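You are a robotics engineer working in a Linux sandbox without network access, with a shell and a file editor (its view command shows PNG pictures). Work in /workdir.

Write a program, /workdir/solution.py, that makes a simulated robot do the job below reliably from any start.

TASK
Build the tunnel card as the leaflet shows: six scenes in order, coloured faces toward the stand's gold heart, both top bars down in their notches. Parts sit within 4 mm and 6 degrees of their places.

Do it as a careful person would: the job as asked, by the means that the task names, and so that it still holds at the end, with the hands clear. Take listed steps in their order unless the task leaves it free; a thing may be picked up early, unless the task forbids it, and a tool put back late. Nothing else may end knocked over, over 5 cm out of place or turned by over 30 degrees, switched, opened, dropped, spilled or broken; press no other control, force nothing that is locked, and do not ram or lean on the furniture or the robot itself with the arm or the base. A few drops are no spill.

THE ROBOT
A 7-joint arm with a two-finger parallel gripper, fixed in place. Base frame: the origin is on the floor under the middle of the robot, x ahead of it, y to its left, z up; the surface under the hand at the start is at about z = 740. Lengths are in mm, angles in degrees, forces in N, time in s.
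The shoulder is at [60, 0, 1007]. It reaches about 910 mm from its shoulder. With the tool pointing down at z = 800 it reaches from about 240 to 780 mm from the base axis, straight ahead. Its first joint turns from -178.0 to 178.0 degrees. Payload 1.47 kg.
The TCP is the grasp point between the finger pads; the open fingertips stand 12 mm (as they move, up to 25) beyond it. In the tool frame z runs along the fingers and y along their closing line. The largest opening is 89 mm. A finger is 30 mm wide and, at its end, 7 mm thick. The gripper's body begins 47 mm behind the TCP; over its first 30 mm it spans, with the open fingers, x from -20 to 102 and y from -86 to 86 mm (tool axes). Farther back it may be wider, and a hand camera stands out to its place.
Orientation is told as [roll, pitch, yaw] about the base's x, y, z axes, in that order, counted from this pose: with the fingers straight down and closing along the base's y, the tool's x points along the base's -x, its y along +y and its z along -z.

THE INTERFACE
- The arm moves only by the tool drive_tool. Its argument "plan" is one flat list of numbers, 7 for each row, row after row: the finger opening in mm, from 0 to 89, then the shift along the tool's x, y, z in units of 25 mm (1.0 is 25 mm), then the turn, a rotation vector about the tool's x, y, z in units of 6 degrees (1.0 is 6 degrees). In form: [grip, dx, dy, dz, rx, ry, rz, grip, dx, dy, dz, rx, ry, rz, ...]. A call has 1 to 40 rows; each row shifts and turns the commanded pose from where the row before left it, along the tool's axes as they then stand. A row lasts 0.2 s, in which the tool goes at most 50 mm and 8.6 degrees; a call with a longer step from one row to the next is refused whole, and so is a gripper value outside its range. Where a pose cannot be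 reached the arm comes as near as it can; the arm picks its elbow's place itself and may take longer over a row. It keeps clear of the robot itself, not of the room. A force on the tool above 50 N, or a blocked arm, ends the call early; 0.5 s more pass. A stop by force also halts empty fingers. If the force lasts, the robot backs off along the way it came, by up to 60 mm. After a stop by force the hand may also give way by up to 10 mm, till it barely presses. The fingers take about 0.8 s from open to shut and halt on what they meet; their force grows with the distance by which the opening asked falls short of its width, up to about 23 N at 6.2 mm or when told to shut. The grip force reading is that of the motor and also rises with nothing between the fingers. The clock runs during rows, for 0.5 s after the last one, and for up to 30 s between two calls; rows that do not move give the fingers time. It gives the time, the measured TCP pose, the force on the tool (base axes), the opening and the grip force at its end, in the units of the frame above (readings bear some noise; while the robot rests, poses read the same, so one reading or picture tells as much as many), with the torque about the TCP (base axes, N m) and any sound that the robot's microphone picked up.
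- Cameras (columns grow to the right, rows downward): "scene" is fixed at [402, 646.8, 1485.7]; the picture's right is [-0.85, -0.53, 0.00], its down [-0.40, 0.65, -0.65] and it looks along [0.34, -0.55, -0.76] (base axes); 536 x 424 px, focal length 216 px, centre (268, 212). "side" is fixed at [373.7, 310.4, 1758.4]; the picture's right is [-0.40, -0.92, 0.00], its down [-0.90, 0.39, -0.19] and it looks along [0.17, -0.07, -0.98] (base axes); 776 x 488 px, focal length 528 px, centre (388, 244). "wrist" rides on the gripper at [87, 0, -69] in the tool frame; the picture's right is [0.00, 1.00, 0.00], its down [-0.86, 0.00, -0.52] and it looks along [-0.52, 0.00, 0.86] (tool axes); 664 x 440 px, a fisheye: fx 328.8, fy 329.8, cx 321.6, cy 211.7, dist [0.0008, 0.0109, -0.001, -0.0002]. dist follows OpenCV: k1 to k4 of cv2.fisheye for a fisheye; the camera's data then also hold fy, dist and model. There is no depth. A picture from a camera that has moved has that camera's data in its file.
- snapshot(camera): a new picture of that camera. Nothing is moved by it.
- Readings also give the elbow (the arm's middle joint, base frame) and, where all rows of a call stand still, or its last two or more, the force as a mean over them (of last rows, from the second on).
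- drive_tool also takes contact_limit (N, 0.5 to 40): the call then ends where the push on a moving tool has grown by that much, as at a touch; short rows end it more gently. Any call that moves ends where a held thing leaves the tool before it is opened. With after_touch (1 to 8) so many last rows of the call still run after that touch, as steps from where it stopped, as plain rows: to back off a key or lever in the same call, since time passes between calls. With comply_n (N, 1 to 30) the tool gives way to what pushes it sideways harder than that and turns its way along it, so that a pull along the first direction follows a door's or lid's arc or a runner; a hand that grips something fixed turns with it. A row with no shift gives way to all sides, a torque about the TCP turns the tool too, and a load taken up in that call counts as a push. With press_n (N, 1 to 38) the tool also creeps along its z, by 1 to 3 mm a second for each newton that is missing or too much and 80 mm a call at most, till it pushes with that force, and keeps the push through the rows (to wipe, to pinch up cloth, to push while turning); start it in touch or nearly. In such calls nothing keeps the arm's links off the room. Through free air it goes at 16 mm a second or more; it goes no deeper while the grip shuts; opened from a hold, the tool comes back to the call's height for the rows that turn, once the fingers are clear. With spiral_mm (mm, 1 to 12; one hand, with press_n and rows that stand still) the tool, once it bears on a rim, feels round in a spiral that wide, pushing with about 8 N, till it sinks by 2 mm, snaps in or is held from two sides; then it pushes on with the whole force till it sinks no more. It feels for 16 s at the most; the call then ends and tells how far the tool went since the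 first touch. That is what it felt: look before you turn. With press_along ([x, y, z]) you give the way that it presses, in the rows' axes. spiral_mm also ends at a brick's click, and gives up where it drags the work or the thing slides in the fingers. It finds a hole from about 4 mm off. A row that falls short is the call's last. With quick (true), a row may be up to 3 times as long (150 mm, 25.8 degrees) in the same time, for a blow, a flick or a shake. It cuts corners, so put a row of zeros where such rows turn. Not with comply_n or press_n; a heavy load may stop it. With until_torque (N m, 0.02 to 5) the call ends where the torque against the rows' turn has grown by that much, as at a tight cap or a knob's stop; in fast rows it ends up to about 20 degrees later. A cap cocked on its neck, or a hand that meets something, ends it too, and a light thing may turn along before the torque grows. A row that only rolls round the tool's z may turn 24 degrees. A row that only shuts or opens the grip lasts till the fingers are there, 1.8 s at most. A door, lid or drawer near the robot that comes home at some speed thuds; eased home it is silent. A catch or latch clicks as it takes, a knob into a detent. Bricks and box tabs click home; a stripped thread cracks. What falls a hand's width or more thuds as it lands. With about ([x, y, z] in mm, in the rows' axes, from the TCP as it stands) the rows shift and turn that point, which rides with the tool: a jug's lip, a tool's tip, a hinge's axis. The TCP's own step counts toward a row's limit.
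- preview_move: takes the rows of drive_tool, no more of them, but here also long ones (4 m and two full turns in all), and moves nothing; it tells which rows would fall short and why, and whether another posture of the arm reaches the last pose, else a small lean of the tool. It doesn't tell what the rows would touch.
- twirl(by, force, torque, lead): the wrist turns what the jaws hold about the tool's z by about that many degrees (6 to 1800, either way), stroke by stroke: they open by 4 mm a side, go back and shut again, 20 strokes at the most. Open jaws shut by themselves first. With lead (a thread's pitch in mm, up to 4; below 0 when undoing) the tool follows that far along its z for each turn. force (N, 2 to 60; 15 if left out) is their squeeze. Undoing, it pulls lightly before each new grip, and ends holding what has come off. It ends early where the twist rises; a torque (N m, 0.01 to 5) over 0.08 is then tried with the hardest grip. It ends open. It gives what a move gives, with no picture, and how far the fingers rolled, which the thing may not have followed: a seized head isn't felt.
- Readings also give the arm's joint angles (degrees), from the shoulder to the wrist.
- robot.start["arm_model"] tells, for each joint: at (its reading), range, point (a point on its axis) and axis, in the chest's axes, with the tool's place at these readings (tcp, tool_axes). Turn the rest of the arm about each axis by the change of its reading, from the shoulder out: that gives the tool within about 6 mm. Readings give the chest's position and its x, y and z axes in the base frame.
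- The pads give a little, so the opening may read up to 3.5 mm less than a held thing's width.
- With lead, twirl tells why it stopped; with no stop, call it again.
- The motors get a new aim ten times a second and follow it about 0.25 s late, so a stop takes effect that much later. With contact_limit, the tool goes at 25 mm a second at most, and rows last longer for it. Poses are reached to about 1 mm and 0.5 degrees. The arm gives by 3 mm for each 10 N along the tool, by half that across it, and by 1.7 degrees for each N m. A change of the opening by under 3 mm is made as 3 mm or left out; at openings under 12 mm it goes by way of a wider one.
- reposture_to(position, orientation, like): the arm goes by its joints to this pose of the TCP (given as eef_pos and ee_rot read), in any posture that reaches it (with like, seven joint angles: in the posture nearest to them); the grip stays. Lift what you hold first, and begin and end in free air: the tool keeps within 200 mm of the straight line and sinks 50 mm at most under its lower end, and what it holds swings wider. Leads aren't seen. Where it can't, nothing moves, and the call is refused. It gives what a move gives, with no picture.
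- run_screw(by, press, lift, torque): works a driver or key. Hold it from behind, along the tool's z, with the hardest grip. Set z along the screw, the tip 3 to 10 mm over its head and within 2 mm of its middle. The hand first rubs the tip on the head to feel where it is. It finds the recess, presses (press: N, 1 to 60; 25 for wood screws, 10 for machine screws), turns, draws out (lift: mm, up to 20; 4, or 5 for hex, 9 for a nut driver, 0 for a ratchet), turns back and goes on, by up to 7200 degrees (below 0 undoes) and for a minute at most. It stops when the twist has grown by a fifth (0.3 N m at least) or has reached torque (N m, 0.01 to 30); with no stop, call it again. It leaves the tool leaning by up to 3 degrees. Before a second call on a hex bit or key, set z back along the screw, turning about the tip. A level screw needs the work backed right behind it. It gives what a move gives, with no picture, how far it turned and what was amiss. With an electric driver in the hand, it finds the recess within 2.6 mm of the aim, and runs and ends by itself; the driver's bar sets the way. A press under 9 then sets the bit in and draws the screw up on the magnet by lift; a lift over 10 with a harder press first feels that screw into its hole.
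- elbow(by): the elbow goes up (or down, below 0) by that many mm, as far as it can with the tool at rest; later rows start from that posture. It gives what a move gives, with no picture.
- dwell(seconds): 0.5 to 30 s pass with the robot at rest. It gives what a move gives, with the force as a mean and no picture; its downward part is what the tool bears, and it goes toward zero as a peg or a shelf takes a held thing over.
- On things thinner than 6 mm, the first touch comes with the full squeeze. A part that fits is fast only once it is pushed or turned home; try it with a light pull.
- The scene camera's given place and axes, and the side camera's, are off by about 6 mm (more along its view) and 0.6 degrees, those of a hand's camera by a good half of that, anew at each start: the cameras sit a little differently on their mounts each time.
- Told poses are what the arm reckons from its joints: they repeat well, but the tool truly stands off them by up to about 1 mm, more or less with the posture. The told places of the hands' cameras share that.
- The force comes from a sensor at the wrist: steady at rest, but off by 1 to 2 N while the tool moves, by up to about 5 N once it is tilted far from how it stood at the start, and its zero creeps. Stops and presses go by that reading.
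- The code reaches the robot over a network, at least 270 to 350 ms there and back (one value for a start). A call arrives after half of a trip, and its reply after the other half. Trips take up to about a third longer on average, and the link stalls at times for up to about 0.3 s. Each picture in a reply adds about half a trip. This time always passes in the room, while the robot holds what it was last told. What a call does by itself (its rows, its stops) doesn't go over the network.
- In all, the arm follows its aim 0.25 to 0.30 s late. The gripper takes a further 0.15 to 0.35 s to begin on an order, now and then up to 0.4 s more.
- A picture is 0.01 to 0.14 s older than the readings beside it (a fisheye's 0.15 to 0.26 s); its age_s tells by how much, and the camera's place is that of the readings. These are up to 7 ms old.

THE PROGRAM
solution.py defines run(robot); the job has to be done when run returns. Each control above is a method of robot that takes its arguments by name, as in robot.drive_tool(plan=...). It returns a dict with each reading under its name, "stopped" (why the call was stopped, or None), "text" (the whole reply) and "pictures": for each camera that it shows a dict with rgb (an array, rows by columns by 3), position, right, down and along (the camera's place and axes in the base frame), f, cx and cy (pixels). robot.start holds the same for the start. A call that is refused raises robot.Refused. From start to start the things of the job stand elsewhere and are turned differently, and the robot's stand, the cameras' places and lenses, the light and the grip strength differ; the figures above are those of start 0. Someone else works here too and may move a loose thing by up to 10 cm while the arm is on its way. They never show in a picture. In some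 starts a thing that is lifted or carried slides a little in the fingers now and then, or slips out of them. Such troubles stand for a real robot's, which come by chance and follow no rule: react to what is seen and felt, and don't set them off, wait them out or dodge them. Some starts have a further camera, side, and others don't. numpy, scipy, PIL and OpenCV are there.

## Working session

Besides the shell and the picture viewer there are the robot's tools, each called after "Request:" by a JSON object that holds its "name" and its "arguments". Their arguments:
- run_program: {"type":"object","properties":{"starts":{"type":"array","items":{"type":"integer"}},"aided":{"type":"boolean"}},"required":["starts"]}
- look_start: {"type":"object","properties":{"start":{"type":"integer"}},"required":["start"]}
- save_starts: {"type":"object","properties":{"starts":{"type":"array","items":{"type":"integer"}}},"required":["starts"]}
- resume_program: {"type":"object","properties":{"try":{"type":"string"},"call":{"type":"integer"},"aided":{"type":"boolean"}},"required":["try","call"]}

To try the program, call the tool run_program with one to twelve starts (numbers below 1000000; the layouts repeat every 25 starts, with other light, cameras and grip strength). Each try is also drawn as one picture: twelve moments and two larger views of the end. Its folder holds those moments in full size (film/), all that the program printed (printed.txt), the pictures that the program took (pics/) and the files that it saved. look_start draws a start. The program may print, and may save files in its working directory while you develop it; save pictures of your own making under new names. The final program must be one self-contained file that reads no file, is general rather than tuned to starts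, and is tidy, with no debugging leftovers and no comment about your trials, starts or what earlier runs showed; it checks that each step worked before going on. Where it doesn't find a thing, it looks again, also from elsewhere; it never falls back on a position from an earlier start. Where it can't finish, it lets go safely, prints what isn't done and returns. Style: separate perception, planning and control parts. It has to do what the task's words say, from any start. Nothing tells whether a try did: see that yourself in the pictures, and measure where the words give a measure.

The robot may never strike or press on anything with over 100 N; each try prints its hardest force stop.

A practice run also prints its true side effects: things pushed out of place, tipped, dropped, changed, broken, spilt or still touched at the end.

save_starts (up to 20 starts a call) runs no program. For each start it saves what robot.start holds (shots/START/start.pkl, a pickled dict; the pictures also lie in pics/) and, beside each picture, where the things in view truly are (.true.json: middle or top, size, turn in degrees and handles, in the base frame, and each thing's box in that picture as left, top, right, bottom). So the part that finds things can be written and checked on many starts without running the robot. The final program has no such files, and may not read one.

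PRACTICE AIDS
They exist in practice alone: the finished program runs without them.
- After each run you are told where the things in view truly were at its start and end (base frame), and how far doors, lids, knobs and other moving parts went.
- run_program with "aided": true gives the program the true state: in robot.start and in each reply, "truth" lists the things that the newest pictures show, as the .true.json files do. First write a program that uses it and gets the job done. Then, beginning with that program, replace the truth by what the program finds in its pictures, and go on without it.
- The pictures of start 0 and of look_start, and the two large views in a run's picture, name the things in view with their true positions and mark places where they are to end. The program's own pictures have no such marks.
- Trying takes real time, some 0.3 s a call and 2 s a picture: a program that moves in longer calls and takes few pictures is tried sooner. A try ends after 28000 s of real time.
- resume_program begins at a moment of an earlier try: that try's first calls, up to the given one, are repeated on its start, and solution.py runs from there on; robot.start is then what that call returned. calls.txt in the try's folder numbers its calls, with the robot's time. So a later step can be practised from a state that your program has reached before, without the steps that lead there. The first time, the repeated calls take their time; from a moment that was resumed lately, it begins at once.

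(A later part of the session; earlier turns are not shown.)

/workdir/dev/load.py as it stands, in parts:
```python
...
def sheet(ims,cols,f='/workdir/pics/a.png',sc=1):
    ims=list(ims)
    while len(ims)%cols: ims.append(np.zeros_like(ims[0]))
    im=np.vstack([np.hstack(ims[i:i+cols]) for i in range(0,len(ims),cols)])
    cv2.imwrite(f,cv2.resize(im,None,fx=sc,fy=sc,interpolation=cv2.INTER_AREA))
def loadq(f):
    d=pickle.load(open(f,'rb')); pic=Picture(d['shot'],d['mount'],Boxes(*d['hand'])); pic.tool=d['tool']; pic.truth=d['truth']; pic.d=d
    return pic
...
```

```bash
cd /workdir; cat src/5_control.py
```

```text
# ======================================================================================
# Control
# ======================================================================================

MOST_STEPS, MOST_PUT_BACKS = 36, 6        # for one part


class Setback(Exception):
    """A step did not work, and the scene has to be looked at again."""


class Arm:
    """The arm with its gripper and its hand camera."""

    def __init__(self, robot):
        self.robot, self.kinematics, self.mount = robot, Kinematics(robot.start), np.eye(4)
        self._read(robot.start)
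        self.aim, self.opening = self.pose, self.width

    def _read(self, reply):
        tilt = Rotation.from_euler("xyz", reply["ee_rot"], degrees=True).as_matrix()
        self.pose = frame(reply["eef_pos"], tilt) @ TOOL_DOWN
        self.width, self.joints = reply["gripper_width"], reply["joint angles"]

    def _rows(self, poses):
        steps = [inv(before) @ pose for before, pose in zip([self.aim] + poses, poses)]
        return [float(value) for step in steps
                for value in (self.opening, *step[:3, 3] / 25, *rotation_vector(step[:3, :3]) / 6)]

    def _path(self, waypoints, step, angle):
        return [pose for start, goal in zip([self.aim, *waypoints], waypoints)
                for pose in interpolate(start, goal, step, angle)]

    def _drive(self, poses, **options):
        for first in range(0, len(poses), 40):
            rows = poses[first:first + 40]
            reply = self.robot.drive_tool(plan=self._rows(rows), **options)
            self._read(reply)
            self.aim = self.pose if reply["stopped"] else rows[-1]
            if reply["stopped"]:
                return reply["stopped"]
        return None

    def move(self, *waypoints, step=30.0, **options):
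        """Goes through the waypoints by steps of this length, and tells why it stopped early, if it did."""
        stop = self._drive(self._path(waypoints, step, min(7.0, step)) + [waypoints[-1]], **options)
        distance, angle = difference(self.pose, self.aim)
        if distance > 6 or angle > 4:
            self.aim = self.pose
            return "the arm fell short"
        # The next move makes up for half of the error: all of it would feed the joints' friction back as noise.
        self.aim = halfway(self.aim, self.pose)
        return stop

    def reaches(self, *waypoints):
        return "would fall short" not in self.robot.preview_move(plan=self._rows(self._path(waypoints, 500, 90)))

    def settle(self, goal):
        """Creeps up on a pose close by."""
        for _ in range(4):
            distance, angle = difference(self.pose, goal)
            if (distance < 0.7 and angle < 0.35) or self.move(goal, step=5):
                break

    def set_opening(self, opening):
        if opening != self.opening:
            self.opening = opening
            self._drive([self.aim])

    def rest(self, seconds):
        self._read(self.robot.dwell(seconds=seconds))

    def reposture(self, pose):
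        """Goes to a pose by the joints, elbow up."""
        angles = Rotation.from_matrix((pose @ TOOL_DOWN)[:3, :3]).as_euler("xyz", degrees=True)
        self._read(self.robot.reposture_to(position=pose[:3, 3].tolist(), orientation=angles.tolist(),
                                           like=self.kinematics.elbow_up(pose).tolist()))
        self.aim = self.pose

    def tuck_elbow(self):
        """Undoes the twist that the upper arm gathers on its way, which would swing the elbow into the room."""
        if abs(self.joints[2]) > 22:
            with suppress(self.robot.Refused):
                self.reposture(self.aim)

    def picture(self, load):
        """A picture taken at rest, so that it matches the tool's pose."""
        self.rest(0.5)
        shot = self.robot.snapshot(camera="wrist")["pictures"]["wrist"]
        return Picture(shot, self.mount, load.placed(self.pose))


class Hand:
    """Moves the tool among the things, with or without a part in its fingers."""

    def __init__(self, arm, planner):
        self.arm, self.planner = arm, planner
        self.part = None          # the part that is held
        self.hold = None          # its pose in the tool frame
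        self.grip = None

    def load(self, hand=hand_shape):
        shape = hand(self.arm.width)
        return shape if self.part is None else shape + self.part.shape.placed(self.hold)

    def picture(self):
        return self.arm.picture(self.load(lambda opening: finger_shape(opening) + GRIPPER_BODY))

    def check_hold(self, stop=None):
        """Raises a setback if the part is gone from the fingers."""
        if self.part is not None and (self.arm.width < 0.4 * self.grip.width or "left the tool" in (stop or "")):
            self.arm.rest(1.0)
            if self.arm.width < 0.4 * self.grip.width:
                self.part = None
                raise Setback("it slipped out of the fingers")
            return True
        return False

    def feel(self, *waypoints, step=2.0, **options):
        """Goes on until a touch, and tells whether there was one."""
        options = options or {"contact_limit": 7}
        stop = self.arm.move(*waypoints, step=step, **options)
        if self.check_hold(stop):
            return self.feel(*waypoints[-1:], step=step, **options)
        return stop is not None

    def move(self, *waypoints, step=25.0, **options):
        stop = self.arm.move(*waypoints, step=step, **options)
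        if self.check_hold(stop):
            raise Setback("it moved in the fingers")
        if stop:
            raise Setback("the hand was held up on its way")

    def travel(self, goal):
        """Goes up, over everything and down to a pose."""
        route = self.planner.route(self.arm.aim, goal, self.load())
        if not self.arm.reaches(*route, goal):
            raise Setback("the way is out of reach")
        if difference(self.arm.aim, route[0])[0] > 1:
            self.move(route[0])
        if self.part is None:
            self.arm.tuck_elbow()
        self.move(*route[1:])
        if difference(route[-1], goal)[0] > 1:
            self.move(goal, step=5, contact_limit=8)

    def look(self, spot, heading, lean, distance):
        """A picture of a spot in a list, which is empty if no such view can be reached."""
        view = self.planner.viewpoint(spot, heading, np.array(lean, float), distance, self.load())
        if view is None or not self.arm.reaches(*self.planner.route(self.arm.aim, view, self.load()), view):
            return []
        self.travel(view)
        return [self.picture()]

    def grasp(self, part, transfer):
        grip, pick = transfer.grip, transfer.pick
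        before = backed_off(pick, grip.depth + 12)
        self.arm.set_opening(grip.opening)
        self.travel(before)
        self.arm.settle(before)
        if not is_clasp(grip):
            self.feel(pick, step=4)
        elif self.feel(backed_off(pick, 4), backed_off(pick, -2.5), contact_limit=3):
            # The fingertips have found what the bar lies on; they come forward as they shut.
            self.move(backed_off(self.arm.aim, fingertip(grip.width) - fingertip(grip.opening) + 0.3), step=3)
        short = carry(inv(self.arm.pose), pick[:3, 3])
        if short[2] > 0.4 * grip.depth:
            self.move(before, step=8)
            raise Setback("the fingers met something before they were round it")
        self.arm.set_opening(0)
        self.arm.rest(0.5)
        if self.arm.width < 0.4 * grip.width or (self.arm.width > grip.width + 2.5 and not is_scoop(grip)):
            self.withdraw(grip.opening, grip.depth + 12)
            raise Setback("the fingers did not get hold of it")
        self.part, self.grip, self.hold = part, grip, shift(short[0], 0, short[2]) @ inv(grip.in_part)

    def lift(self):
        """Draws the part out gently, then raises it over everything."""
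        top = self.planner.above_all(self.arm.aim, self.load(), 15)
        self.move(raised(self.arm.aim, 25), step=8)
        self.move(max(top, self.arm.aim, key=lambda pose: pose[2, 3]), step=20)
        if self.arm.width > self.grip.width + 2.5:
            raise Setback("it sits askew in the fingers")

    def slide(self, poses):
        """Presses the shut fingertips down at the first pose, and keeps that up along the others."""
        self.arm.set_opening(0)
        self.travel(raised(poses[0], 20))
        if self.feel(raised(poses[0], -8), contact_limit=3):
            level = (self.arm.aim - poses[0])[2, 3]
            self.feel(*[raised(pose, level) for pose in poses], step=6, press_n=5, press_along=(-poses[0][2, :3]).tolist())
        self.move(raised(self.arm.aim, 25), step=8)

    def withdraw(self, opening, distance):
        self.arm.set_opening(opening)
        self.arm.rest(0.5)
        self.move(backed_off(self.arm.aim, distance), step=8)

    def let_go(self):
        part, self.part = self.part, None
        part.pose = self.arm.pose @ self.hold
        self.withdraw(self.grip.width + RELEASE_PLAY, self.grip.depth + 20)


class Builder:
    """Does the job step by step, and checks each step."""

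    def __init__(self, robot):
        self.robot, self.scene, self.arm = robot, Scene(), Arm(robot)
        self.planner = Planner(self.scene, self.arm.kinematics)
        self.hand = Hand(self.arm, self.planner)
        self.corner_offset = None     # how the held card's corner showed when it was gripped
        self.failed = []              # tool poses that were tried on a fallen part
        self.put_backs = 0            # how often the part in work was put back after a slide

    # ---- Looking

    def find_board(self):
        pictures = [Picture(shot) for shot in self.robot.start["pictures"].values()]
        for direction in (30, 0, 60, -30, None):
            found = find_board(pictures)
            if found is not None and np.abs(found[1] - 2 * BOARD_HALF).max() < 50:
                return self.scene.set_board(found[0])
            if direction is not None:
                self.arm.reposture(turn(z=direction) @ tool_at((420, 0, 1150), 130))
                pictures += [self.hand.picture(), Picture(self.robot.snapshot(camera="scene")["pictures"]["scene"])]
        raise Setback("the board with the kit is not seen")

    def overview(self, *offsets):
        """Pictures from high up, at these offsets along the board."""
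        pictures = []
        for offset in offsets:
            spot = carry(self.scene.board.pose, (20, offset, 20))
            pictures += self.hand.look(spot, bearing(spot) + 125, -15 * self.scene.board.pose[:2, 0], 320)
        return pictures

    def views_of_stand(self):
        stand = self.scene.stand.pose
        return [picture for heading, lean in ((90, (0, 0)), (90, (0, -28)), (0, (-28, 0)), (0, (0, 0)), (-90, (0, 0)))
                for picture in self.hand.look(carry(stand, (0, 0, 20)), bearing(stand[:3, 3]) + heading, lean, 160)]

    def survey(self):
        """Finds the board, the stand and the cards, and calibrates the hand camera on them."""
        scene = self.scene
        self.find_board()
        scene.lay_out()
        scene.stand.pose = scene.board.pose
        self.arm.reposture(tool_at(carry(scene.board.pose, (-60, 0, 330)), bearing(scene.board.pose[:3, 3]) + 125))
        self.arm.set_opening(0)
        wide = self.overview(0, -200, 200)
        fit = search_stand(scene, wide)
        if fit is None:
            raise Setback("the stand is not seen")
        scene.set_stand(fit.pose)
        close = self.views_of_stand()
        self.arm.mount = calibrate(scene, wide + close)
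        fits = [track_stand(scene, [picture], scene.stand.pose) for picture in close + wide[:1]]
        if not all(is_sound(fit) and difference(fit.pose, scene.stand.pose)[0] < 1.5 for fit in fits):
            raise Setback("the views of the stand do not agree")
        if not shows_heart(scene, wide + close, scene.stand.pose):
            scene.set_stand(scene.stand.pose @ turn(z=180))
            if not shows_heart(scene, wide + close, scene.stand.pose):
                raise Setback("the stand's heart is not seen")
        scene.lay_out()
        identify_cards(scene, wide)

    def find_stand(self):
        if not any(update_stand(self.scene, self.overview(offset)) for offset in (0, -120, 120)):
            raise Setback("the stand is not seen")

    def confirm(self, part):
        """Looks at a part that is expected upright, and tells whether it is there."""
        if part.pose is None or angle_between(part.pose[:3, 1], Z) > 10:
            return False
        pictures = []
        for lean in (22, 38 if part.is_card else -22):
            spot = carry(part.pose, (0, part.half[1] / 3, 0))
            front = part.pose[:2, 2] * -np.sign(part.pose[:2, 2] @ spot[:2])
            heading = (bearing(front) + 180 - bearing(spot)) % 180 - 90 + bearing(spot)
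            pictures += self.hand.look(spot, heading, lean * front, part.half[1] + 95)
            update_stand(self.scene, pictures[-1:])
            if part.seated and lean == 22:
                continue
            fit = fit_standing(self.scene, part, pictures)
            if is_sound(fit, doubt=1.5):
                part.pose = fit.pose
                return True
        return False

    def search(self, part):
        """Finds a part that may lie or lean anywhere."""
        part.pose, part.seated = None, False
        wide = self.overview(200, 0, -200)
        update_stand(self.scene, wide)
        spot = find_roughly(self.scene, part, wide)
        for offset in (0, 35, -35):
            if spot is None:
                break
            pictures = []
            for heading in bearing(spot) + offset + np.array([-105, -10, 105]):
                pictures += self.hand.look(spot, heading, turn(z=heading)[:2, 0] * 15, 170)
            pictures += self.hand.look(spot, bearing(spot) + offset + 90, -unit(spot[:2]) * 35, 170)
            fit = fit_anyhow(self.scene, part, pictures)
            if is_sound(fit, hits=60):
                part.pose = fit.pose
                return
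            spot = None if fit is None else fit.pose[:3, 3]
        raise Setback("it is not seen well enough")

    def is_home(self, part):
        return any(distance < 3 and angle < 4.5
                   for distance, angle in (difference(part.pose, seat.pose) for seat in seats(self.scene, part)))

    def see_corner(self, picture):
        """The held card's pose as believed, and where its outer corner is seen and expected."""
        card, pose = self.hand.part, self.arm.pose @ self.hand.hold
        return pose, find_held_corner(picture, card, pose), picture.project(carry(pose, outer_corner(picture, card, pose)))

    def note_corner(self, hidden):
        """Notes how a card just gripped shows in the picture, to tell later whether it has slid."""
        self.corner_offset = None
        if self.hand.part.is_card and not is_scoop(self.hand.grip) and not hidden:
            _, seen, expected = self.see_corner(self.hand.picture())
            if seen is not None and abs(seen[1] - expected[1]) < 12:
                self.corner_offset = seen - expected

    def held_pose(self, picture, spread):
        """The held card's pose as a picture shows it, and by how many pixels that differs from the belief."""
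        pose, seen, expected = self.see_corner(picture)
        if seen is None:
            return pose, 0.0
        pivot = carry(inv(self.hand.hold), (0, 0, 15))
        return (fit_held(picture, self.hand.part, pose, seen - self.corner_offset, spread, pivot),
                abs((seen - self.corner_offset - expected)[1]))

    def has_slid_far(self):
        if self.corner_offset is None:
            return False
        pose, moved = self.held_pose(self.hand.picture(), SINKING_SPREAD)
        return moved > 2.2 and not 0 < (self.arm.pose @ self.hand.hold - pose)[2, 3] < 12

    # ---- Handling

    def choose_transfer(self, part, away_from=None):
        """The best transfer that the arm can make and that has not failed before; None if there is none."""
        planned = TransferPlanner(self.planner, part, away_from=away_from).transfers(straightened(part))
        untried = (transfer for transfer in planned if not self.has_failed(transfer.pick))
        for transfer in islice(untried, 25):
            hand = hand_shape(transfer.grip.opening)
            before = backed_off(transfer.pick, transfer.grip.depth + 12)
            goal = transfer.place.pose @ transfer.grip.in_part
            load = hand + part.shape.placed(inv(transfer.grip.in_part))
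            if self.arm.reaches(*self.planner.route(self.arm.aim, before, hand), before, transfer.pick,
                                *self.planner.route(transfer.pick, goal, load), goal):
                return transfer
        return None

    def has_failed(self, pose):
        return any(distance < 12 and angle < 12 for distance, angle in (difference(pose, other) for other in self.failed))

    def hover_over(self, place):
        """Brings the held part over a place, and gives the place as it is by then: the stand may have moved."""
        hand, scene = self.hand, self.scene
        if place.fitting not in (GROOVE, NOTCHES):
            hand.travel(raised(place.pose @ inv(hand.hold), place.fitting.hover))
            return place
        seat, seen = inv(scene.stand.pose) @ place.pose, False
        for _ in range(8):
            stand = scene.stand.pose
            hover = raised(stand @ seat @ inv(hand.hold), place.fitting.hover)
            low = norm((self.arm.aim - hover)[:2, 3]) < 8 and difference(self.arm.aim, hover)[1] < 4
            if low:
                hand.move(hover, step=5, contact_limit=8)
            else:
                hand.travel(self.planner.route(self.arm.aim, hover, hand.load())[-1])
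            picture = hand.picture()
            if self.corner_offset is not None:
                hand.hold = inv(self.arm.pose) @ self.held_pose(picture, HELD_SPREAD)[0]
            if not update_stand(scene, [picture]) and not seen:
                self.find_stand()
                seen = True
            elif low and difference(stand, scene.stand.pose)[0] < 4:
                return place._replace(pose=scene.stand.pose @ seat)
        raise Setback("the stand does not keep still")

    def put(self, part, place):
        """Lowers the held part into a place and lets go once it is in."""
        fitting, heights = place.fitting, []
        for along, across in fitting.offsets:
            if not heights or fitting in (GROOVE, NOTCHES):
                place = self.hover_over(place)
            goal = place.pose @ shift(along, 0, across) @ inv(self.hand.hold)
            self.arm.settle(raised(goal, fitting.hover))
            touched = self.hand.feel(raised(goal, fitting.stop))
            heights.append((self.arm.pose - goal)[2, 3])
            is_in = not touched or heights[-1] < max(fitting.depth - 6, max(heights) - 0.65 * fitting.depth)
            # A bar that has sunk in the fingers comes to rest early, at whatever offset.
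            has_sunk = fitting is NOTCHES and len(heights) == len(fitting.offsets) and heights[-1] < min(heights) + 1.5
            if is_in or has_sunk:
                self.hand.let_go()
                part.pose, part.seated = place.pose, fitting in (GROOVE, NOTCHES)
                return
            self.hand.move(raised(self.arm.aim, fitting.hover - heights[-1]), step=8)
        raise Setback("it does not go into its place")

    def carry_out(self, part, transfer):
        origin = part.pose
        self.failed.append(transfer.pick)
        self.hand.grasp(part, transfer)
        if suits_seat(transfer.grip):
            self.failed.pop()
        self.note_corner(hidden=part.seated or part.boxes.gap(self.scene.stand.boxes) < 0)
        part.pose, part.seated = None, False
        try:
            self.hand.lift()
            if self.put_backs < MOST_PUT_BACKS and self.has_slid_far():
                self.put_backs += 1
                self.hand.feel(raised(transfer.pick, -5), step=3)
                self.hand.let_go()
                raise Setback("it slid in the fingers and was put back")
        except Setback:
            part.pose = origin if self.hand.part is None else None
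            raise
        self.put(part, transfer.place)

    def free_hand(self):
        """Puts down what the hand still holds, as gently as it can."""
        part = self.hand.part
        if part is None:
            return
        try:
            grip = self.hand.grip._replace(in_part=inv(self.hand.hold))
            best = TransferPlanner(self.planner, part).best_place(grip, self.arm.aim)
            if best is not None:
                self.put(part, best[1])
        except Setback:
            pass
        if self.hand.part is not None:
            self.hand.feel(raised(self.arm.aim, self.scene.level - self.arm.aim[2, 3]), step=4)
            self.hand.let_go()

    def locate(self, part):
        if not self.confirm(part):
            self.search(part)

    def clear_way_to(self, part):
        """Puts a waiting part out of the way of a fallen one, and tells whether there was one to move."""
        blocker = find_blocker(self.planner, part)
        if blocker is None:
            return False
        self.locate(blocker)
        transfer = self.choose_transfer(blocker, away_from=part)
        if transfer is not None:
            self.carry_out(blocker, transfer)
            self.locate(blocker)
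        return transfer is not None

    def drag(self, part):
        """Slides a part that offers no grip toward where it will."""
        untried = (poses for poses in drags(self.planner, part) if not self.has_failed(poses[0]))
        for poses in islice(untried, 25):
            before = raised(poses[0], 20)
            if self.arm.reaches(*self.planner.route(self.arm.aim, before, hand_shape(0)), *poses):
                self.failed.append(poses[0])
                self.hand.slide(poses)
                part.pose = None
                return
        raise Setback("no way to take it is found")

    def advance(self, part):
        """Looks where the part is, and takes the next step toward its seat unless it is there."""
        self.free_hand()
        self.locate(part)
        part.seated = part.verified = self.is_home(part)
        if part.seated:
            part.pose = self.scene.stand.pose @ part.seat
            return
        transfer = self.choose_transfer(part)
        if transfer is not None:
            self.carry_out(part, transfer)
        elif not self.clear_way_to(part):
            self.drag(part)

    # ---- The job

    def attempt(self, subject, step, *arguments):
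        """Runs a step, and tells whether it went without a setback."""
        try:
            step(*arguments)
            return True
        except (Setback, self.robot.Refused) as setback:
            print(f"{subject}: {setback}")
            return False

    def install(self, part):
        """Works on a part until it is seen in its seat; tells whether it is."""
        self.failed, self.put_backs = [], 0
        for _ in range(MOST_STEPS):
            self.attempt(part.name, self.advance, part)
            if part.verified:
                break
        return part.verified

    def build(self):
        if any(self.attempt("survey", self.survey) for _ in range(3)):
            for part in self.scene.parts:
                if not self.install(part):
                    break

    def finish(self):
        """Leaves the hand empty and clear of the work."""
        self.attempt("letting go", self.free_hand)
        if self.scene.stand.pose is not None:
            self.attempt("leaving", self.overview, 0)


def run(robot):
    builder = Builder(robot)
    for phase in (builder.build, builder.finish):
        try:
            phase()
        except Exception as error:
            print(f"Stopped early: {error!r}")
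    missing = [part.name for part in builder.scene.parts if not part.verified]
    print("Not in its seat: " + ", ".join(missing) if missing else "The tunnel card is built.")
```

```bash
cd /workdir; cat dev/hooks.py; cat dev/ed.py dev/lg.sh dev/res.py dev/mkresume.py; ls runs | tail -20; df -h . | tail -1
```

```text
# ---------------- practice hooks (never part of the final program)
import pickle as _pk, builtins as _bi, traceback as _tb, time as _tm
np.set_printoptions(suppress=True, legacy='1.25', linewidth=200, precision=1)
_LOG = open('log.txt', 'w'); _ELB = open('elbow.txt', 'w'); _S = {'n': 0, 't': 0, 'truth': None}
def log(*a): _bi.print(f"[{_S['t']:6.1f}]", *a, file=_LOG, flush=True)
def print(*a): log('PRINT', *a); _bi.print(*a)
def _six(T): return None if T is None else np.r_[T[:3, 3], rotation_vector(T[:3, :3])]
_read0 = Arm._read
def _read(self, reply):
    _read0(self, reply); _S['t'] = reply['time']; _S['truth'] = reply.get('truth') or _S['truth']
    _bi.print(reply['time'], *stance(self.pose).round(1), *reply['elbow'], *reply['joint angles'], file=_ELB, flush=True)
    if reply.get('stopped'): log('  stop', stance(self.pose), reply['stopped'][:70], reply['contact_force'], 'w', self.width)
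Arm._read = _read
def _picture(self, load):
    self.rest(0.5); r = self.robot.snapshot(camera='wrist'); shot = r['pictures']['wrist']; _S['n'] += 1
    pic = Picture(shot, self.mount, load.placed(self.pose)); pic.n = _S['n']
    sc = _S['b'].scene
    state = {b.name: (b.pose, getattr(b, 'seated', None)) for b in [sc.board, sc.stand] + sc.parts}
    if SAVE: _pk.dump(dict(shot=shot, mount=self.mount, hand=(pic.hand.centre, pic.hand.axes, pic.hand.half), tool=self.pose, state=state, truth=r.get('truth'), hold=_S['b'].hand.hold), open(f"p{_S['n']:03d}.pkl", 'wb'))
    log('  pic', _S['n'], stance(self.pose)); return pic
Arm.picture = _picture
def _fmt(v):
    if isinstance(v, Fit): return f"Fit({_six(v.pose)} hits {v.hits} miss {v.misses} doubt {v.doubt[:3].max():.2f})"
    if isinstance(v, Transfer): return f"T(depth {v.grip.depth:.0f} open {v.grip.opening:.0f} scoop {difference(v.grip.in_part, v.grip.at_pick)[1]:.0f} at {v.grip.in_part[:2, 3]} pick {stance(v.pick)} -> hover {v.place.fitting.hover} {_six(v.place.pose)})"
    if isinstance(v, Body): return v.name
    if isinstance(v, np.ndarray) and v.shape == (4, 4): return str(_six(v))
    if isinstance(v, (list, tuple)): return '[' + ','.join(_fmt(x) for x in v[:6]) + ']'
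    if isinstance(v, Picture): return f"p{getattr(v, 'n', '')}"
    if isinstance(v, (Scene, Builder, Hand, Arm, Planner, Boxes)): return ''
    if isinstance(v, float): return f"{v:.1f}"
    return str(v)[:60]
def _trace(owner, name, args=True):
    f = owner[name] if isinstance(owner, dict) else getattr(owner, name)
    def g(*a, **k):
        t = _tm.process_time(); r = f(*a, **k)
        log(name, ' '.join(_fmt(x) for x in a if not isinstance(x, (np.ndarray, Transfer, Place))) if args else '', '=>', _fmt(r), f"({_tm.process_time() - t:.1f}s)" if _tm.process_time() - t > 2 else ''); return r
    if isinstance(owner, dict): owner[name] = g
    else: setattr(owner, name, g)
for _n in ('track_stand', 'search_stand', 'fit_standing', 'fit_anyhow', 'calibrate', 'find_roughly', 'face_evidence', 'notch_evidence', 'find_blocker'): _trace(globals(), _n)
for _n in ('choose_transfer', 'held_pose', 'is_home'): _trace(Builder, _n)
_trace(Hand, 'feel', False)
_rep0 = Arm.reposture
def _rep(self, pose): j = self.joints; _rep0(self, pose); log('  pic-less reposture', np.round(j), '->', np.round(self.joints), difference(self.pose, pose))
Arm.reposture = _rep
_slide0 = Hand.slide
def _slide(self, poses): log('slide', stance(poses[0]), '->', stance(poses[-1])[:3]); _slide0(self, poses)
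Hand.slide = _slide
_drive0 = Arm._drive
def _drive(self, poses, **o):
    r = _drive0(self, poses, **o)
    if VERBOSE: log('    drive', len(poses), 'err', (self.pose - poses[-1])[:3, 3].round(2), rotation_vector(self.pose[:3, :3] @ poses[-1][:3, :3].T).round(2), 'w', self.width)
    return r
Arm._drive = _drive
VERBOSE = False
_init0 = Builder.__init__
def _init(self, robot): _S['b'] = self; _init0(self, robot)
Builder.__init__ = _init
_build0 = Builder.build
def _build(self):
    try: _build0(self)
    except Exception as e: log(_tb.format_exc()); raise
Builder.build = _build
SAVE = True
def sub(p,a,b):
    s=open('/workdir/'+p).read(); assert s.count(a)==1,(p,a,s.count(a)); open('/workdir/'+p,'w').write(s.replace(a,b))
G,K,P,N,C=('src/1_geometry.py','src/2_kit.py','src/3_perception.py','src/4_planning.py','src/5_control.py')
H='dev/hooks.py'
#!/bin/sh
# usage: lg.sh RUN [from [to]]
awk -F'[][]' -v a=${2:-0} -v b=${3:-99999} '$2+0>=a && $2+0<=b' /workdir/runs/$1/log.txt | grep -v -E "track_stand|  pic |evidence|is_home.*False|feel  => False" | sed -e 's/stopped in row/row/; s/the force on the tool changed by as much as was aske*d*/touch/; s/; the commanded pose is *//; s/  */ /g' | cut -c1-190
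import sys,glob,re
for d in sorted(glob.glob(f'/workdir/runs/{sys.argv[1]}_*'),key=lambda d:int(d.split('start')[1])):
    L=open(d+'/log.txt').read().splitlines()
    print(d.split('/')[-1],len([l for l in L if 'pic ' in l]),'pics', len([l for l in L if 'choose_tr' in l]),'transfers', len([l for l in L if l.split('] ')[-1].startswith('feel')]),'feels')
    for l in L:
        if 'PRINT' in l or 'Error' in l: print('   ',l[:150])
"""usage: mkresume.py RUN PICNO -> dev/resume.py that restores the state saved with that picture; prints the call number"""
import sys,pickle,numpy as np,re
run,n=sys.argv[1],int(sys.argv[2])
d=pickle.load(open(f'/workdir/runs/{run}/p{n:03d}.pkl','rb'))
st=pickle.load(open('/workdir/shots/0/start.pkl','rb'))
L=lambda T: None if T is None else np.round(T,6).tolist()
state={k:(L(p),s) for k,(p,s) in d['state'].items()}
start={k:st[k] for k in ('arm_model','chest position','chest axes')}
open('/workdir/dev/resume.py','w').write(f'''
_STATE={state!r}
_START={start!r}
_kin0=Kinematics.__init__
Kinematics.__init__=lambda self,start:_kin0(self,_START)
def _survey(self):
    sc=self.scene; self.arm.mount=np.array({L(d['mount'])!r}); sc.set_board(np.array(_STATE['board'][0])); sc.stand.pose=np.array(_STATE['stand'][0])
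    for p in sc.parts:
        T,s=_STATE[p.name]; p.pose=None if T is None else np.array(T); p.seated=p.verified=bool(s) and p.name not in {sys.argv[3:]!r}
Builder.survey=_survey
_install0=Builder.install
Builder.install=lambda self,part: part.verified or _install0(self,part)
''')
t=[float(l[1:7]) for l in open(f'/workdir/runs/{run}/log.txt') if re.search(rf'pic {n} ',l)][0]
print(t,[l.strip() for l in open(f'/workdir/runs/{run}/calls.txt') if abs(float(l.split()[1])-t)<1.5])
018_start18
018_start22
018_start7
019_start15
020_start15
021_start15
022_start15
023_start15
024_start100
024_start101
024_start102
024_start103
024_start104
024_start105
024_start106
024_start107
024_start108
024_start109
024_start110
024_start111
/dev/vda        252G  5.1G   77G   7% /
```

```bash
cd /workdir; dev/lg.sh 024_start111 100 1500 | head -120; cat dev/load.py
```

```text
[ 102.5] held_pose p12 => [[587.9 340.4 935.4 69.3 -69.3 -69.1],0.1] 
[ 108.6] held_pose p13 => [[587.7 338.9 867. 69. -69.6 -69.5],0.1] 
[ 116.7] stop [587.5 340.5 866.6 90. 0.2 -0.3] row 26: touch [0.4, 0.4, 0.9] w 1.9
[ 116.7] feel => True 
[ 131.2] pic-less reposture [ 63. 10. -25. 110. -14. 44. -42.] -> [ 41. 10. -1. 110. -20. 45. -38.] (0.15410118257531663, 0.20000544377001628)
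[ 134.8] fit_standing sky card [p14,p15] => Fit([587. 340.2 823.5 69.3 -68.6 -69.6] hits 133 miss 8 doubt 1.03) 
[ 134.8] is_home sky card => True 
[ 141.0] fit_standing mountain card [p16] => Fit([463.6 565.3 801.3 67.7 -67.9 -70.3] hits 96 miss 3 doubt 0.45) 
[ 141.0] choose_transfer mountain card => T(depth 30 open 20 scoop 0 at [-1.3 47.5] pick [461.8 566.6 848.8 89.9 -0. -15. ] -> hover 44 [566.1 339.9 823.2 69.2 -69.4 -69.4]) 
[ 170.2] held_pose p18 => [[461.6 565.1 938.6 69.5 -69.3 -69.3],0.8] 
[ 174.5] stop [ 517.5 444.2 1006.8 90.1 -0.1 -15.2] row 6: the held thing left the tool[-0.2, 0.3, 0.1] w 0.0
[ 176.5] PRINT mountain card: it slipped out of the fingers
[ 178.7] pic-less reposture [ 23. 26. 22. 82. 2. 64. -48.] -> [ 39. 24. 2. 81. 12. 65. -54.] (0.316227766016784, 0.12147515821436372)
[ 196.3] find_roughly mountain card [p19,p20,p21] => [477.2 495.3 873.7] 
[ 225.3] pic-less reposture [ 44. 38. 29. 56. -32. 91. -84.] -> [ 59. 36. 1. 57. -16. 87. -91.] (0.44696732932440536, 0.08795079879063607)
[ 230.0] fit_anyhow mountain card [p22,p23,p24,p25] => Fit([505.9 502.9 816.2 74.6 -56.6 -80.8] hits 336 miss 7 doubt 0.20) (2.4s)
[ 230.0] choose_transfer mountain card => T(depth 34 open 20 scoop 0 at [ 0. 43.3] pick [510.9 493. 858. 91.4 6.6 -13.3] -> hover 44 [566. 340.3 823.2 69.3 -69.2 -69.2]) 
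[ 256.8] held_pose p27 => [[506.7 502.3 961.9 74.8 -56.6 -80.8],0.7] 
[ 263.7] held_pose p28 => [[565.4 340.3 959. 68.9 -69.7 -69. ],0.5] 
[ 269.1] stop [565.8 339.6 927.5 90.2 0.1 -0.5] row 18: touch [0.5, 0.0, -0.4] w 3.5
[ 269.1] PRINT mountain card: the hand was held up on its way
[ 282.2] stop [507.8 114.4 882.9 90.2 0.1 -0.4] row 5: touch [0.0, -0.2, 0.7] w 3.5
[ 282.2] feel => True 
[ 286.8] stop [506.5 115. 882.9 89.7 -0. -0.2] row 5: touch [0.4, 0.4, -0.2] w 3.5
[ 286.8] feel => True 
[ 291.2] stop [508.4 114.6 883. 90.3 0. -0.2] row 5: touch [0.2, -0.6, 0.7] w 3.5
[ 291.2] feel => True 
[ 298.4] stop [505.4 114.9 882.9 89.8 -0.1 -0.2] row 5: touch [0.0, -0.6, 1.2] w 3.5
[ 298.4] feel => True 
[ 307.8] stop [509.9 115.1 873.8 89.7 -0. -0.1] row 9: touch [0.3, -0.2, -0.3] w 3.5
[ 307.8] feel => True 
[ 314.3] stop [507.9 114.2 879.5 90.2 0. -0.3] row 7: touch [0.0, -0.1, 1.4] w 3.5
[ 314.3] feel => True 
[ 317.4] stop [507.5 114.7 879.4 90.2 0. -0.2] row 4: touch [-0.3, -0.9, 1.4] w 3.5
[ 317.4] feel => True 
[ 328.3] fit_standing mountain card [p29] => Fit([524.5 117.6 826.5 44.2 -42.1 -81.1] hits 79 miss 47 doubt 0.50) 
[ 333.4] fit_standing mountain card [p29,p30] => Fit([526.3 116.9 810.8 46.4 -45. -80. ] hits 205 miss 6 doubt 0.33) 
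[ 333.4] choose_transfer mountain card => T(depth 22 open 22 scoop 30 at [ 0. 55.3] pick [548.1 117.3 860.1 91.5 1.2 -0.1] -> hover 40 [507.1 115.3 801.2 69.3 -69.3 -69.3]) (2.3s)
[ 346.8] stop [549.1 117.8 888. 91.4 0.7 0. ] row 5: touch [-0.8, -0.8, 1.6] w 21.3
[ 346.8] feel => True 
[ 348.1] PRINT mountain card: the fingers met something before they were round it
[ 369.0] find_roughly mountain card [p31,p32,p33] => [492.1 165.3 873.7] 
[ 398.9] pic-less reposture [ 8. -6. 24. 112. -13. 73. -88.] -> [ 26. -5. 7. 112. -15. 74. -86.] (0.2616265072527801, 0.24825854459004087)
[ 402.4] fit_anyhow mountain card [p34,p35,p36,p37] => Fit([526.4 116.8 810.7 46.3 -45.3 -80. ] hits 273 miss 0 doubt 0.38) (3.1s)
[ 402.4] choose_transfer mountain card => T(depth 22 open 22 scoop 30 at [ 0. 55.3] pick [548. 117.3 860.1 -88.7 1.1 0. ] -> hover 40 [507.1 115.3 801.2 69.3 -69.3 -69.3]) (3.0s)
[ 423.3] stop [549.7 116.6 886.7 -88.9 0.7 -0.2] row 5: touch [0.9, -0.7, 1.7] w 21.6
[ 423.3] feel => True 
[ 424.6] PRINT mountain card: the fingers met something before they were round it
[ 441.9] pic-less reposture [ 38. 35. 42. 59. -36. 88. -100.] -> [ 60. 30. 2. 61. -14. 83. -109.] (0.6272534854172307, 0.22794652177920066)
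[ 452.5] find_roughly mountain card [p38,p39,p40] => [492.1 165.3 873.7] 
[ 484.4] fit_anyhow mountain card [p41,p42,p43,p44] => Fit([526.2 116.9 810.8 46.2 -45.3 -79.9] hits 270 miss 0 doubt 0.37) (2.9s)
[ 484.4] choose_transfer mountain card => T(depth 9 open 20 scoop 0 at [ 0. 68.3] pick [561.4 118. 869.3 91.3 31.1 0.9] -> hover 40 [507.1 115.3 801.2 69.3 -69.3 -69.3]) (3.0s)
[ 513.6] PRINT mountain card: the fingers did not get hold of it
[ 534.4] find_roughly mountain card [p45,p46,p47] => [492.1 165.3 873.7] 
[ 564.8] pic-less reposture [ 3. -6. 29. 112. -13. 73. -88.] -> [ 31. -5. 3. 112. -15. 74. -86.] (0.5101722434385331, 0.05211823149644837)
[ 568.2] fit_anyhow mountain card [p48,p49,p50,p51] => Fit([527.4 117.1 810.9 46.6 -45.9 -80.2] hits 270 miss 0 doubt 0.37) (2.7s)
[ 568.2] choose_transfer mountain card => T(depth 9 open 20 scoop 0 at [ 0. 68.3] pick [562. 117.8 869.8 -89. 30.5 0.6] -> hover 40 [507.1 115.3 801.2 69.3 -69.3 -69.3]) (2.6s)
[ 600.9] PRINT mountain card: the fingers did not get hold of it
[ 618.1] pic-less reposture [ 41. 33. 35. 60. -32. 86. -101.] -> [ 61. 30. 1. 62. -14. 82. -110.] (0.1992117801783171, 0.21046944257968678)
[ 628.6] find_roughly mountain card [p52,p53,p54] => [492.1 165.3 873.7] 
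[ 660.5] fit_anyhow mountain card [p55,p56,p57,p58] => Fit([528.4 116.8 811.5 47.8 -47. -80. ] hits 375 miss 10 doubt 0.19) (2.5s)
[ 660.5] choose_transfer mountain card => T(depth 22 open 22 scoop 30 at [ 0.7 55.2] pick [548.3 116.7 861.5 83.3 -1.6 -13.1] -> hover 40 [507.1 115.3 801.2 69.3 -69.3 -69.3]) (2.6s)
[ 679.3] stop [548.9 111.6 881.8 83.3 -2. -13.2] row 6: touch [0.4, -0.6, 0.9] w 22.4
[ 679.3] feel => True 
[ 680.8] PRINT mountain card: the fingers met something before they were round it
[ 701.5] find_roughly mountain card [p59,p60,p61] => [492.1 165.3 873.7] 
[ 731.9] pic-less reposture [ 4. -6. 28. 112. -13. 73. -88.] -> [ 32. -5. 2. 112. -15. 74. -86.] (0.40460426555352064, 0.154095943592496)
[ 735.4] fit_anyhow mountain card [p62,p63,p64,p65] => Fit([528.3 116.9 811.5 47.7 -47. -80. ] hits 383 miss 10 doubt 0.19) (2.3s)
[ 735.4] choose_transfer mountain card => T(depth 22 open 22 scoop 30 at [-0.7 55.2] pick [548.2 117.4 861.5 98.2 -2. 12.9] -> hover 40 [507.1 115.3 801.2 69.3 -69.3 -69.3]) (2.3s)
[ 749.4] stop [548.6 122.4 887.3 98.3 -2.4 13. ] row 5: touch [1.5, -1.2, 1.5] w 22.4
[ 749.4] feel => True 
[ 750.7] PRINT mountain card: the fingers met something before they were round it
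[ 771.4] find_roughly mountain card [p66,p67,p68] => [492.1 165.3 873.7] 
[ 801.7] pic-less reposture [ 4. -6. 28. 113. -12. 73. -88.] -> [ 29. -6. 4. 112. -15. 73. -86.] (0.5860923061290774, 0.18294858865681624)
[ 805.5] fit_anyhow mountain card [p69,p70,p71,p72] => Fit([528.3 117.1 811.5 47.8 -47.1 -79.9] hits 369 miss 11 doubt 0.19) (2.9s)
[ 805.5] choose_transfer mountain card => T(depth 22 open 22 scoop 30 at [ 0.7 55.2] pick [548.2 117.1 861.6 -96.6 -1.7 -13. ] -> hover 40 [507.1 115.3 801.2 69.3 -69.3 -69.3]) (3.6s)
[ 837.8] PRINT mountain card: it sits askew in the fingers
[ 854.2] stop [507.4 115.2 875.3 -90. 0.1 -14.4] row 14: touch [0.5, -0.7, 1.0] w 5.9
[ 854.2] feel => True 
[ 865.2] stop [506.4 114.9 875.2 -90. -0. -14.8] row 15: touch [0.8, -0.3, 1.6] w 5.9
[ 865.2] feel => True 
[ 875.6] stop [509. 115.1 880.5 -90.1 -0. -14.4] row 12: touch [1.0, -0.2, 1.4] w 5.9
[ 875.6] feel => True 
[ 882.4] stop [505.2 114.9 875.6 -90. -0.2 -15. ] row 15: touch [1.8, -0.4, 2.0] w 5.7
[ 882.4] feel => True 
[ 891.4] stop [509.7 114.6 881. -90.3 0.2 -15. ] row 12: touch [0.5, -0.3, 1.9] w 5.9
[ 891.4] feel => True 
[ 900.6] stop [507. 114.9 875. -90.2 -0.1 -14.9] row 15: touch [0.3, -0.4, 2.2] w 5.9
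[ 900.6] feel => True 
[ 904.9] stop [506.9 115.6 874.4 -90.1 -0. -14.7] row 8: touch [0.5, -0.3, 1.7] w 5.9
[ 904.9] feel => True 
[ 921.1] fit_standing mountain card [p73] => Fit([503.3 117.6 819.1 69.4 -69.4 -69.2] hits 99 miss 4 doubt 0.46) 
[ 921.1] choose_transfer mountain card => T(depth 34 open 20 scoop 0 at [ 0. 43.3] pick [503.4 117.6 862.4 90. 0. 0. ] -> hover 44 [565.7 340.5 823.2 69.3 -69.2 -69.2]) 
[ 945.2] PRINT mountain card: the fingers did not get hold of it
[ 951.0] fit_standing mountain card [p74] => Fit([501.6 117.1 818.9 69.5 -69.3 -69. ] hits 111 miss 3 doubt 0.46) 
[ 951.0] choose_transfer mountain card => T(depth 34 open 20 scoop 0 at [ 0. 43.3] pick [501.7 117.1 862.2 -89.8 -0. 0.1] -> hover 44 [565.7 340.5 823.2 69.3 -69.2 -69.2]) 
[ 979.7] PRINT mountain card: the fingers did not get hold of it
[ 990.3] fit_standing mountain card [p75] => Fit([501.6 117.1 818.9 69.5 -69.3 -69. ] hits 0 miss 116 doubt 6.00) 
[ 995.5] fit_standing mountain card [p75,p76] => Fit([501.1 114.2 818.9 69.7 -69.5 -68.8] hits 4 miss 204 doubt 3.98) 
[1006.7] pic-less reposture [ 46. 32. 27. 60. -28. 85. -103.] -> [ 61. 30. 2. 61. -14. 82. -109.] (0.7155058739848243, 0.21704261852164863)
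[1017.1] find_roughly mountain card [p77,p78,p79] => None 
[1017.1] PRINT mountain card: it is not seen well enough
[1037.9] find_roughly mountain card [p80,p81,p82] => None 
[1037.9] PRINT mountain card: it is not seen well enough
[1058.7] find_roughly mountain card [p83,p84,p85] => None 
[1058.7] PRINT mountain card: it is not seen well enough
[1079.3] find_roughly mountain card [p86,p87,p88] => None 
[1079.3] PRINT mountain card: it is not seen well enough
[1100.3] find_roughly mountain card [p89,p90,p91] => None 
[1100.3] PRINT mountain card: it is not seen well enough
[1121.4] find_roughly mountain card [p92,p93,p94] => None 
[1121.4] PRINT mountain card: it is not seen well enough
[1142.6] find_roughly mountain card [p95,p96,p97] => None 
[1142.6] PRINT mountain card: it is not seen well enough
[1163.3] find_roughly mountain card [p98,p99,p100] => None 
[1163.3] PRINT mountain card: it is not seen well enough
[1184.1] find_roughly mountain card [p101,p102,p103] => None 
[1184.1] PRINT mountain card: it is not seen well enough
[1204.8] find_roughly mountain card [p104,p105,p106] => None 
[1204.8] PRINT mountain card: it is not seen well enough
import glob,pickle,sys,time
exec(''.join(open(f).read() for f in sorted(glob.glob('/workdir/src/[0-9]_*.py'))))
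np.set_printoptions(suppress=True,legacy='1.25',linewidth=160,precision=2)
def tool(p,r): return frame(p,Rotation.from_euler('xyz',r,degrees=True).as_matrix())@TOOL_DOWN
def loadp(f,mount=np.eye(4),w=0):
    d=pickle.load(open(f,'rb')); T=tool(d[1],d[2])
    pic=Picture(d[0],mount,(finger_shape(w)+GRIPPER_BODY).placed(T)); pic.tool=T; pic.truth=d[3] if len(d)>3 else None
    return pic
def six(T): return np.r_[T[:3,3],rotation_vector(T[:3,:3])]
PAL={'walnut':(10,40,70),'teal':(150,150,0),'grey':(128,128,128),'timber':(20,90,160),'navy':(160,0,0),'purple':(200,0,150),'green':(0,160,0),'red':(0,0,255),'pink':(200,150,255),'yellow':(0,255,255)}
def labels(pic): return np.array([PAL[n] for n in COLOURS],np.uint8)[pic.hue]
def draw(pic,boxes,im=None,col=(0,255,255),s=1):
    if im is None: im=cv2.resize(pic.rgb[...,::-1].astype(np.uint8),None,fx=s,fy=s,interpolation=cv2.INTER_CUBIC)
    P,_=boxes.edge_samples(3.0)
    for u in pic.project(P):
        if np.isfinite(u).all() and abs(u).max()<2000: cv2.circle(im,(int(round((u[0]+.5)*s-.5)),int(round((u[1]+.5)*s-.5))),0,col,-1)
    return im
def sheet(ims,cols,f='/workdir/pics/a.png',sc=1):
    ims=list(ims)
    while len(ims)%cols: ims.append(np.zeros_like(ims[0]))
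    im=np.vstack([np.hstack(ims[i:i+cols]) for i in range(0,len(ims),cols)])
    cv2.imwrite(f,cv2.resize(im,None,fx=sc,fy=sc,interpolation=cv2.INTER_AREA))
def loadq(f):
    d=pickle.load(open(f,'rb')); pic=Picture(d['shot'],d['mount'],Boxes(*d['hand'])); pic.tool=d['tool']; pic.truth=d['truth']; pic.d=d
    return pic
def scene_of(pic):
    sc=Scene(); st=pic.d['state']; sc.set_board(st['board'][0]); sc.stand.pose=st['stand'][0]
    for p in sc.parts: p.pose,p.seated=st[p.name]
    return sc,Planner(sc,Kinematics(pickle.load(open('/workdir/shots/0/start.pkl','rb'))))
def tell(t): 
    return f"depth {t.grip.depth:.0f} open {t.grip.opening:.0f} scoop {difference(t.grip.in_part,t.grip.at_pick)[1]:.0f} at {t.grip.in_part[:2,3].round(0)} pick {stance(t.pick).round(0)} -> {t.place.fitting[:1]} {stance(t.place.pose@t.grip.in_part).round(0)}"
```

```bash
cd /workdir; cat dev/t12.py; python dev/t12.py 024_start111 22 24 25 34 36 73 77 78 79 2>&1 | tail -3
```

```text
exec(open('load.py').read())
ims=[]
for f in sys.argv[2:]:
    p=loadq('../runs/%s/p%03d.pkl'%(sys.argv[1],int(f)))
    ims.append(p.rgb[...,::-1].astype(np.uint8)); ims.append(labels(p))
sheet(ims,2)
    exec(open('load.py').read())
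         ~~~~^^^^^^^^^^^
FileNotFoundError: [Errno 2] No such file or directory: 'load.py'
```

View /workdir/pics/a.png

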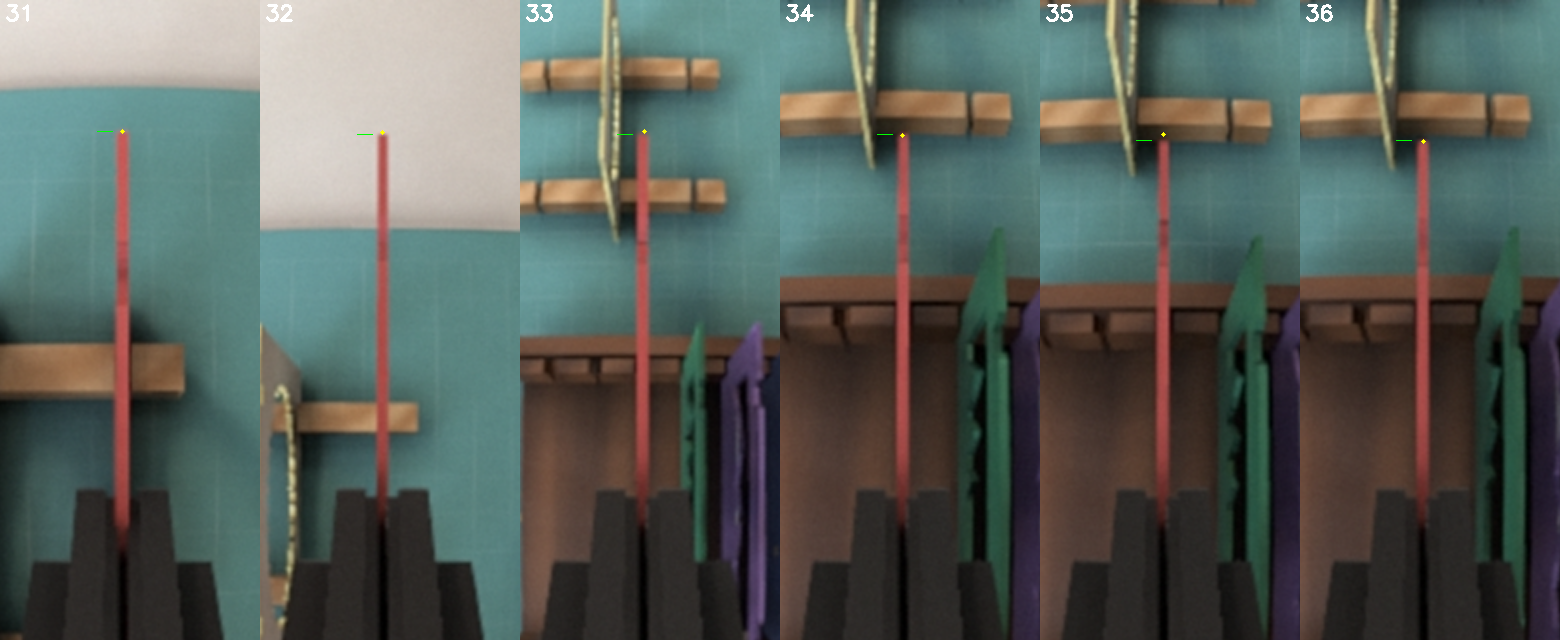

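```bash
cd /workdir/dev; cat > t16.py <<'E'
exec(open('load.py').read())
ims=[]
for f in sys.argv[2:]:
    p=loadq('../runs/%s/p%03d.pkl'%(sys.argv[1],int(f)))
    im=p.rgb[...,::-1].astype(np.uint8).copy(); cv2.putText(im,f,(5,25),0,0.9,(255,255,255),2); ims.append(im)
sheet(ims,3,sc=0.8)
E
python t16.py 024_start111 22 24 25 34 36 73 77 78 79 2>&1 | tail -3
```

```text
(no output)
```

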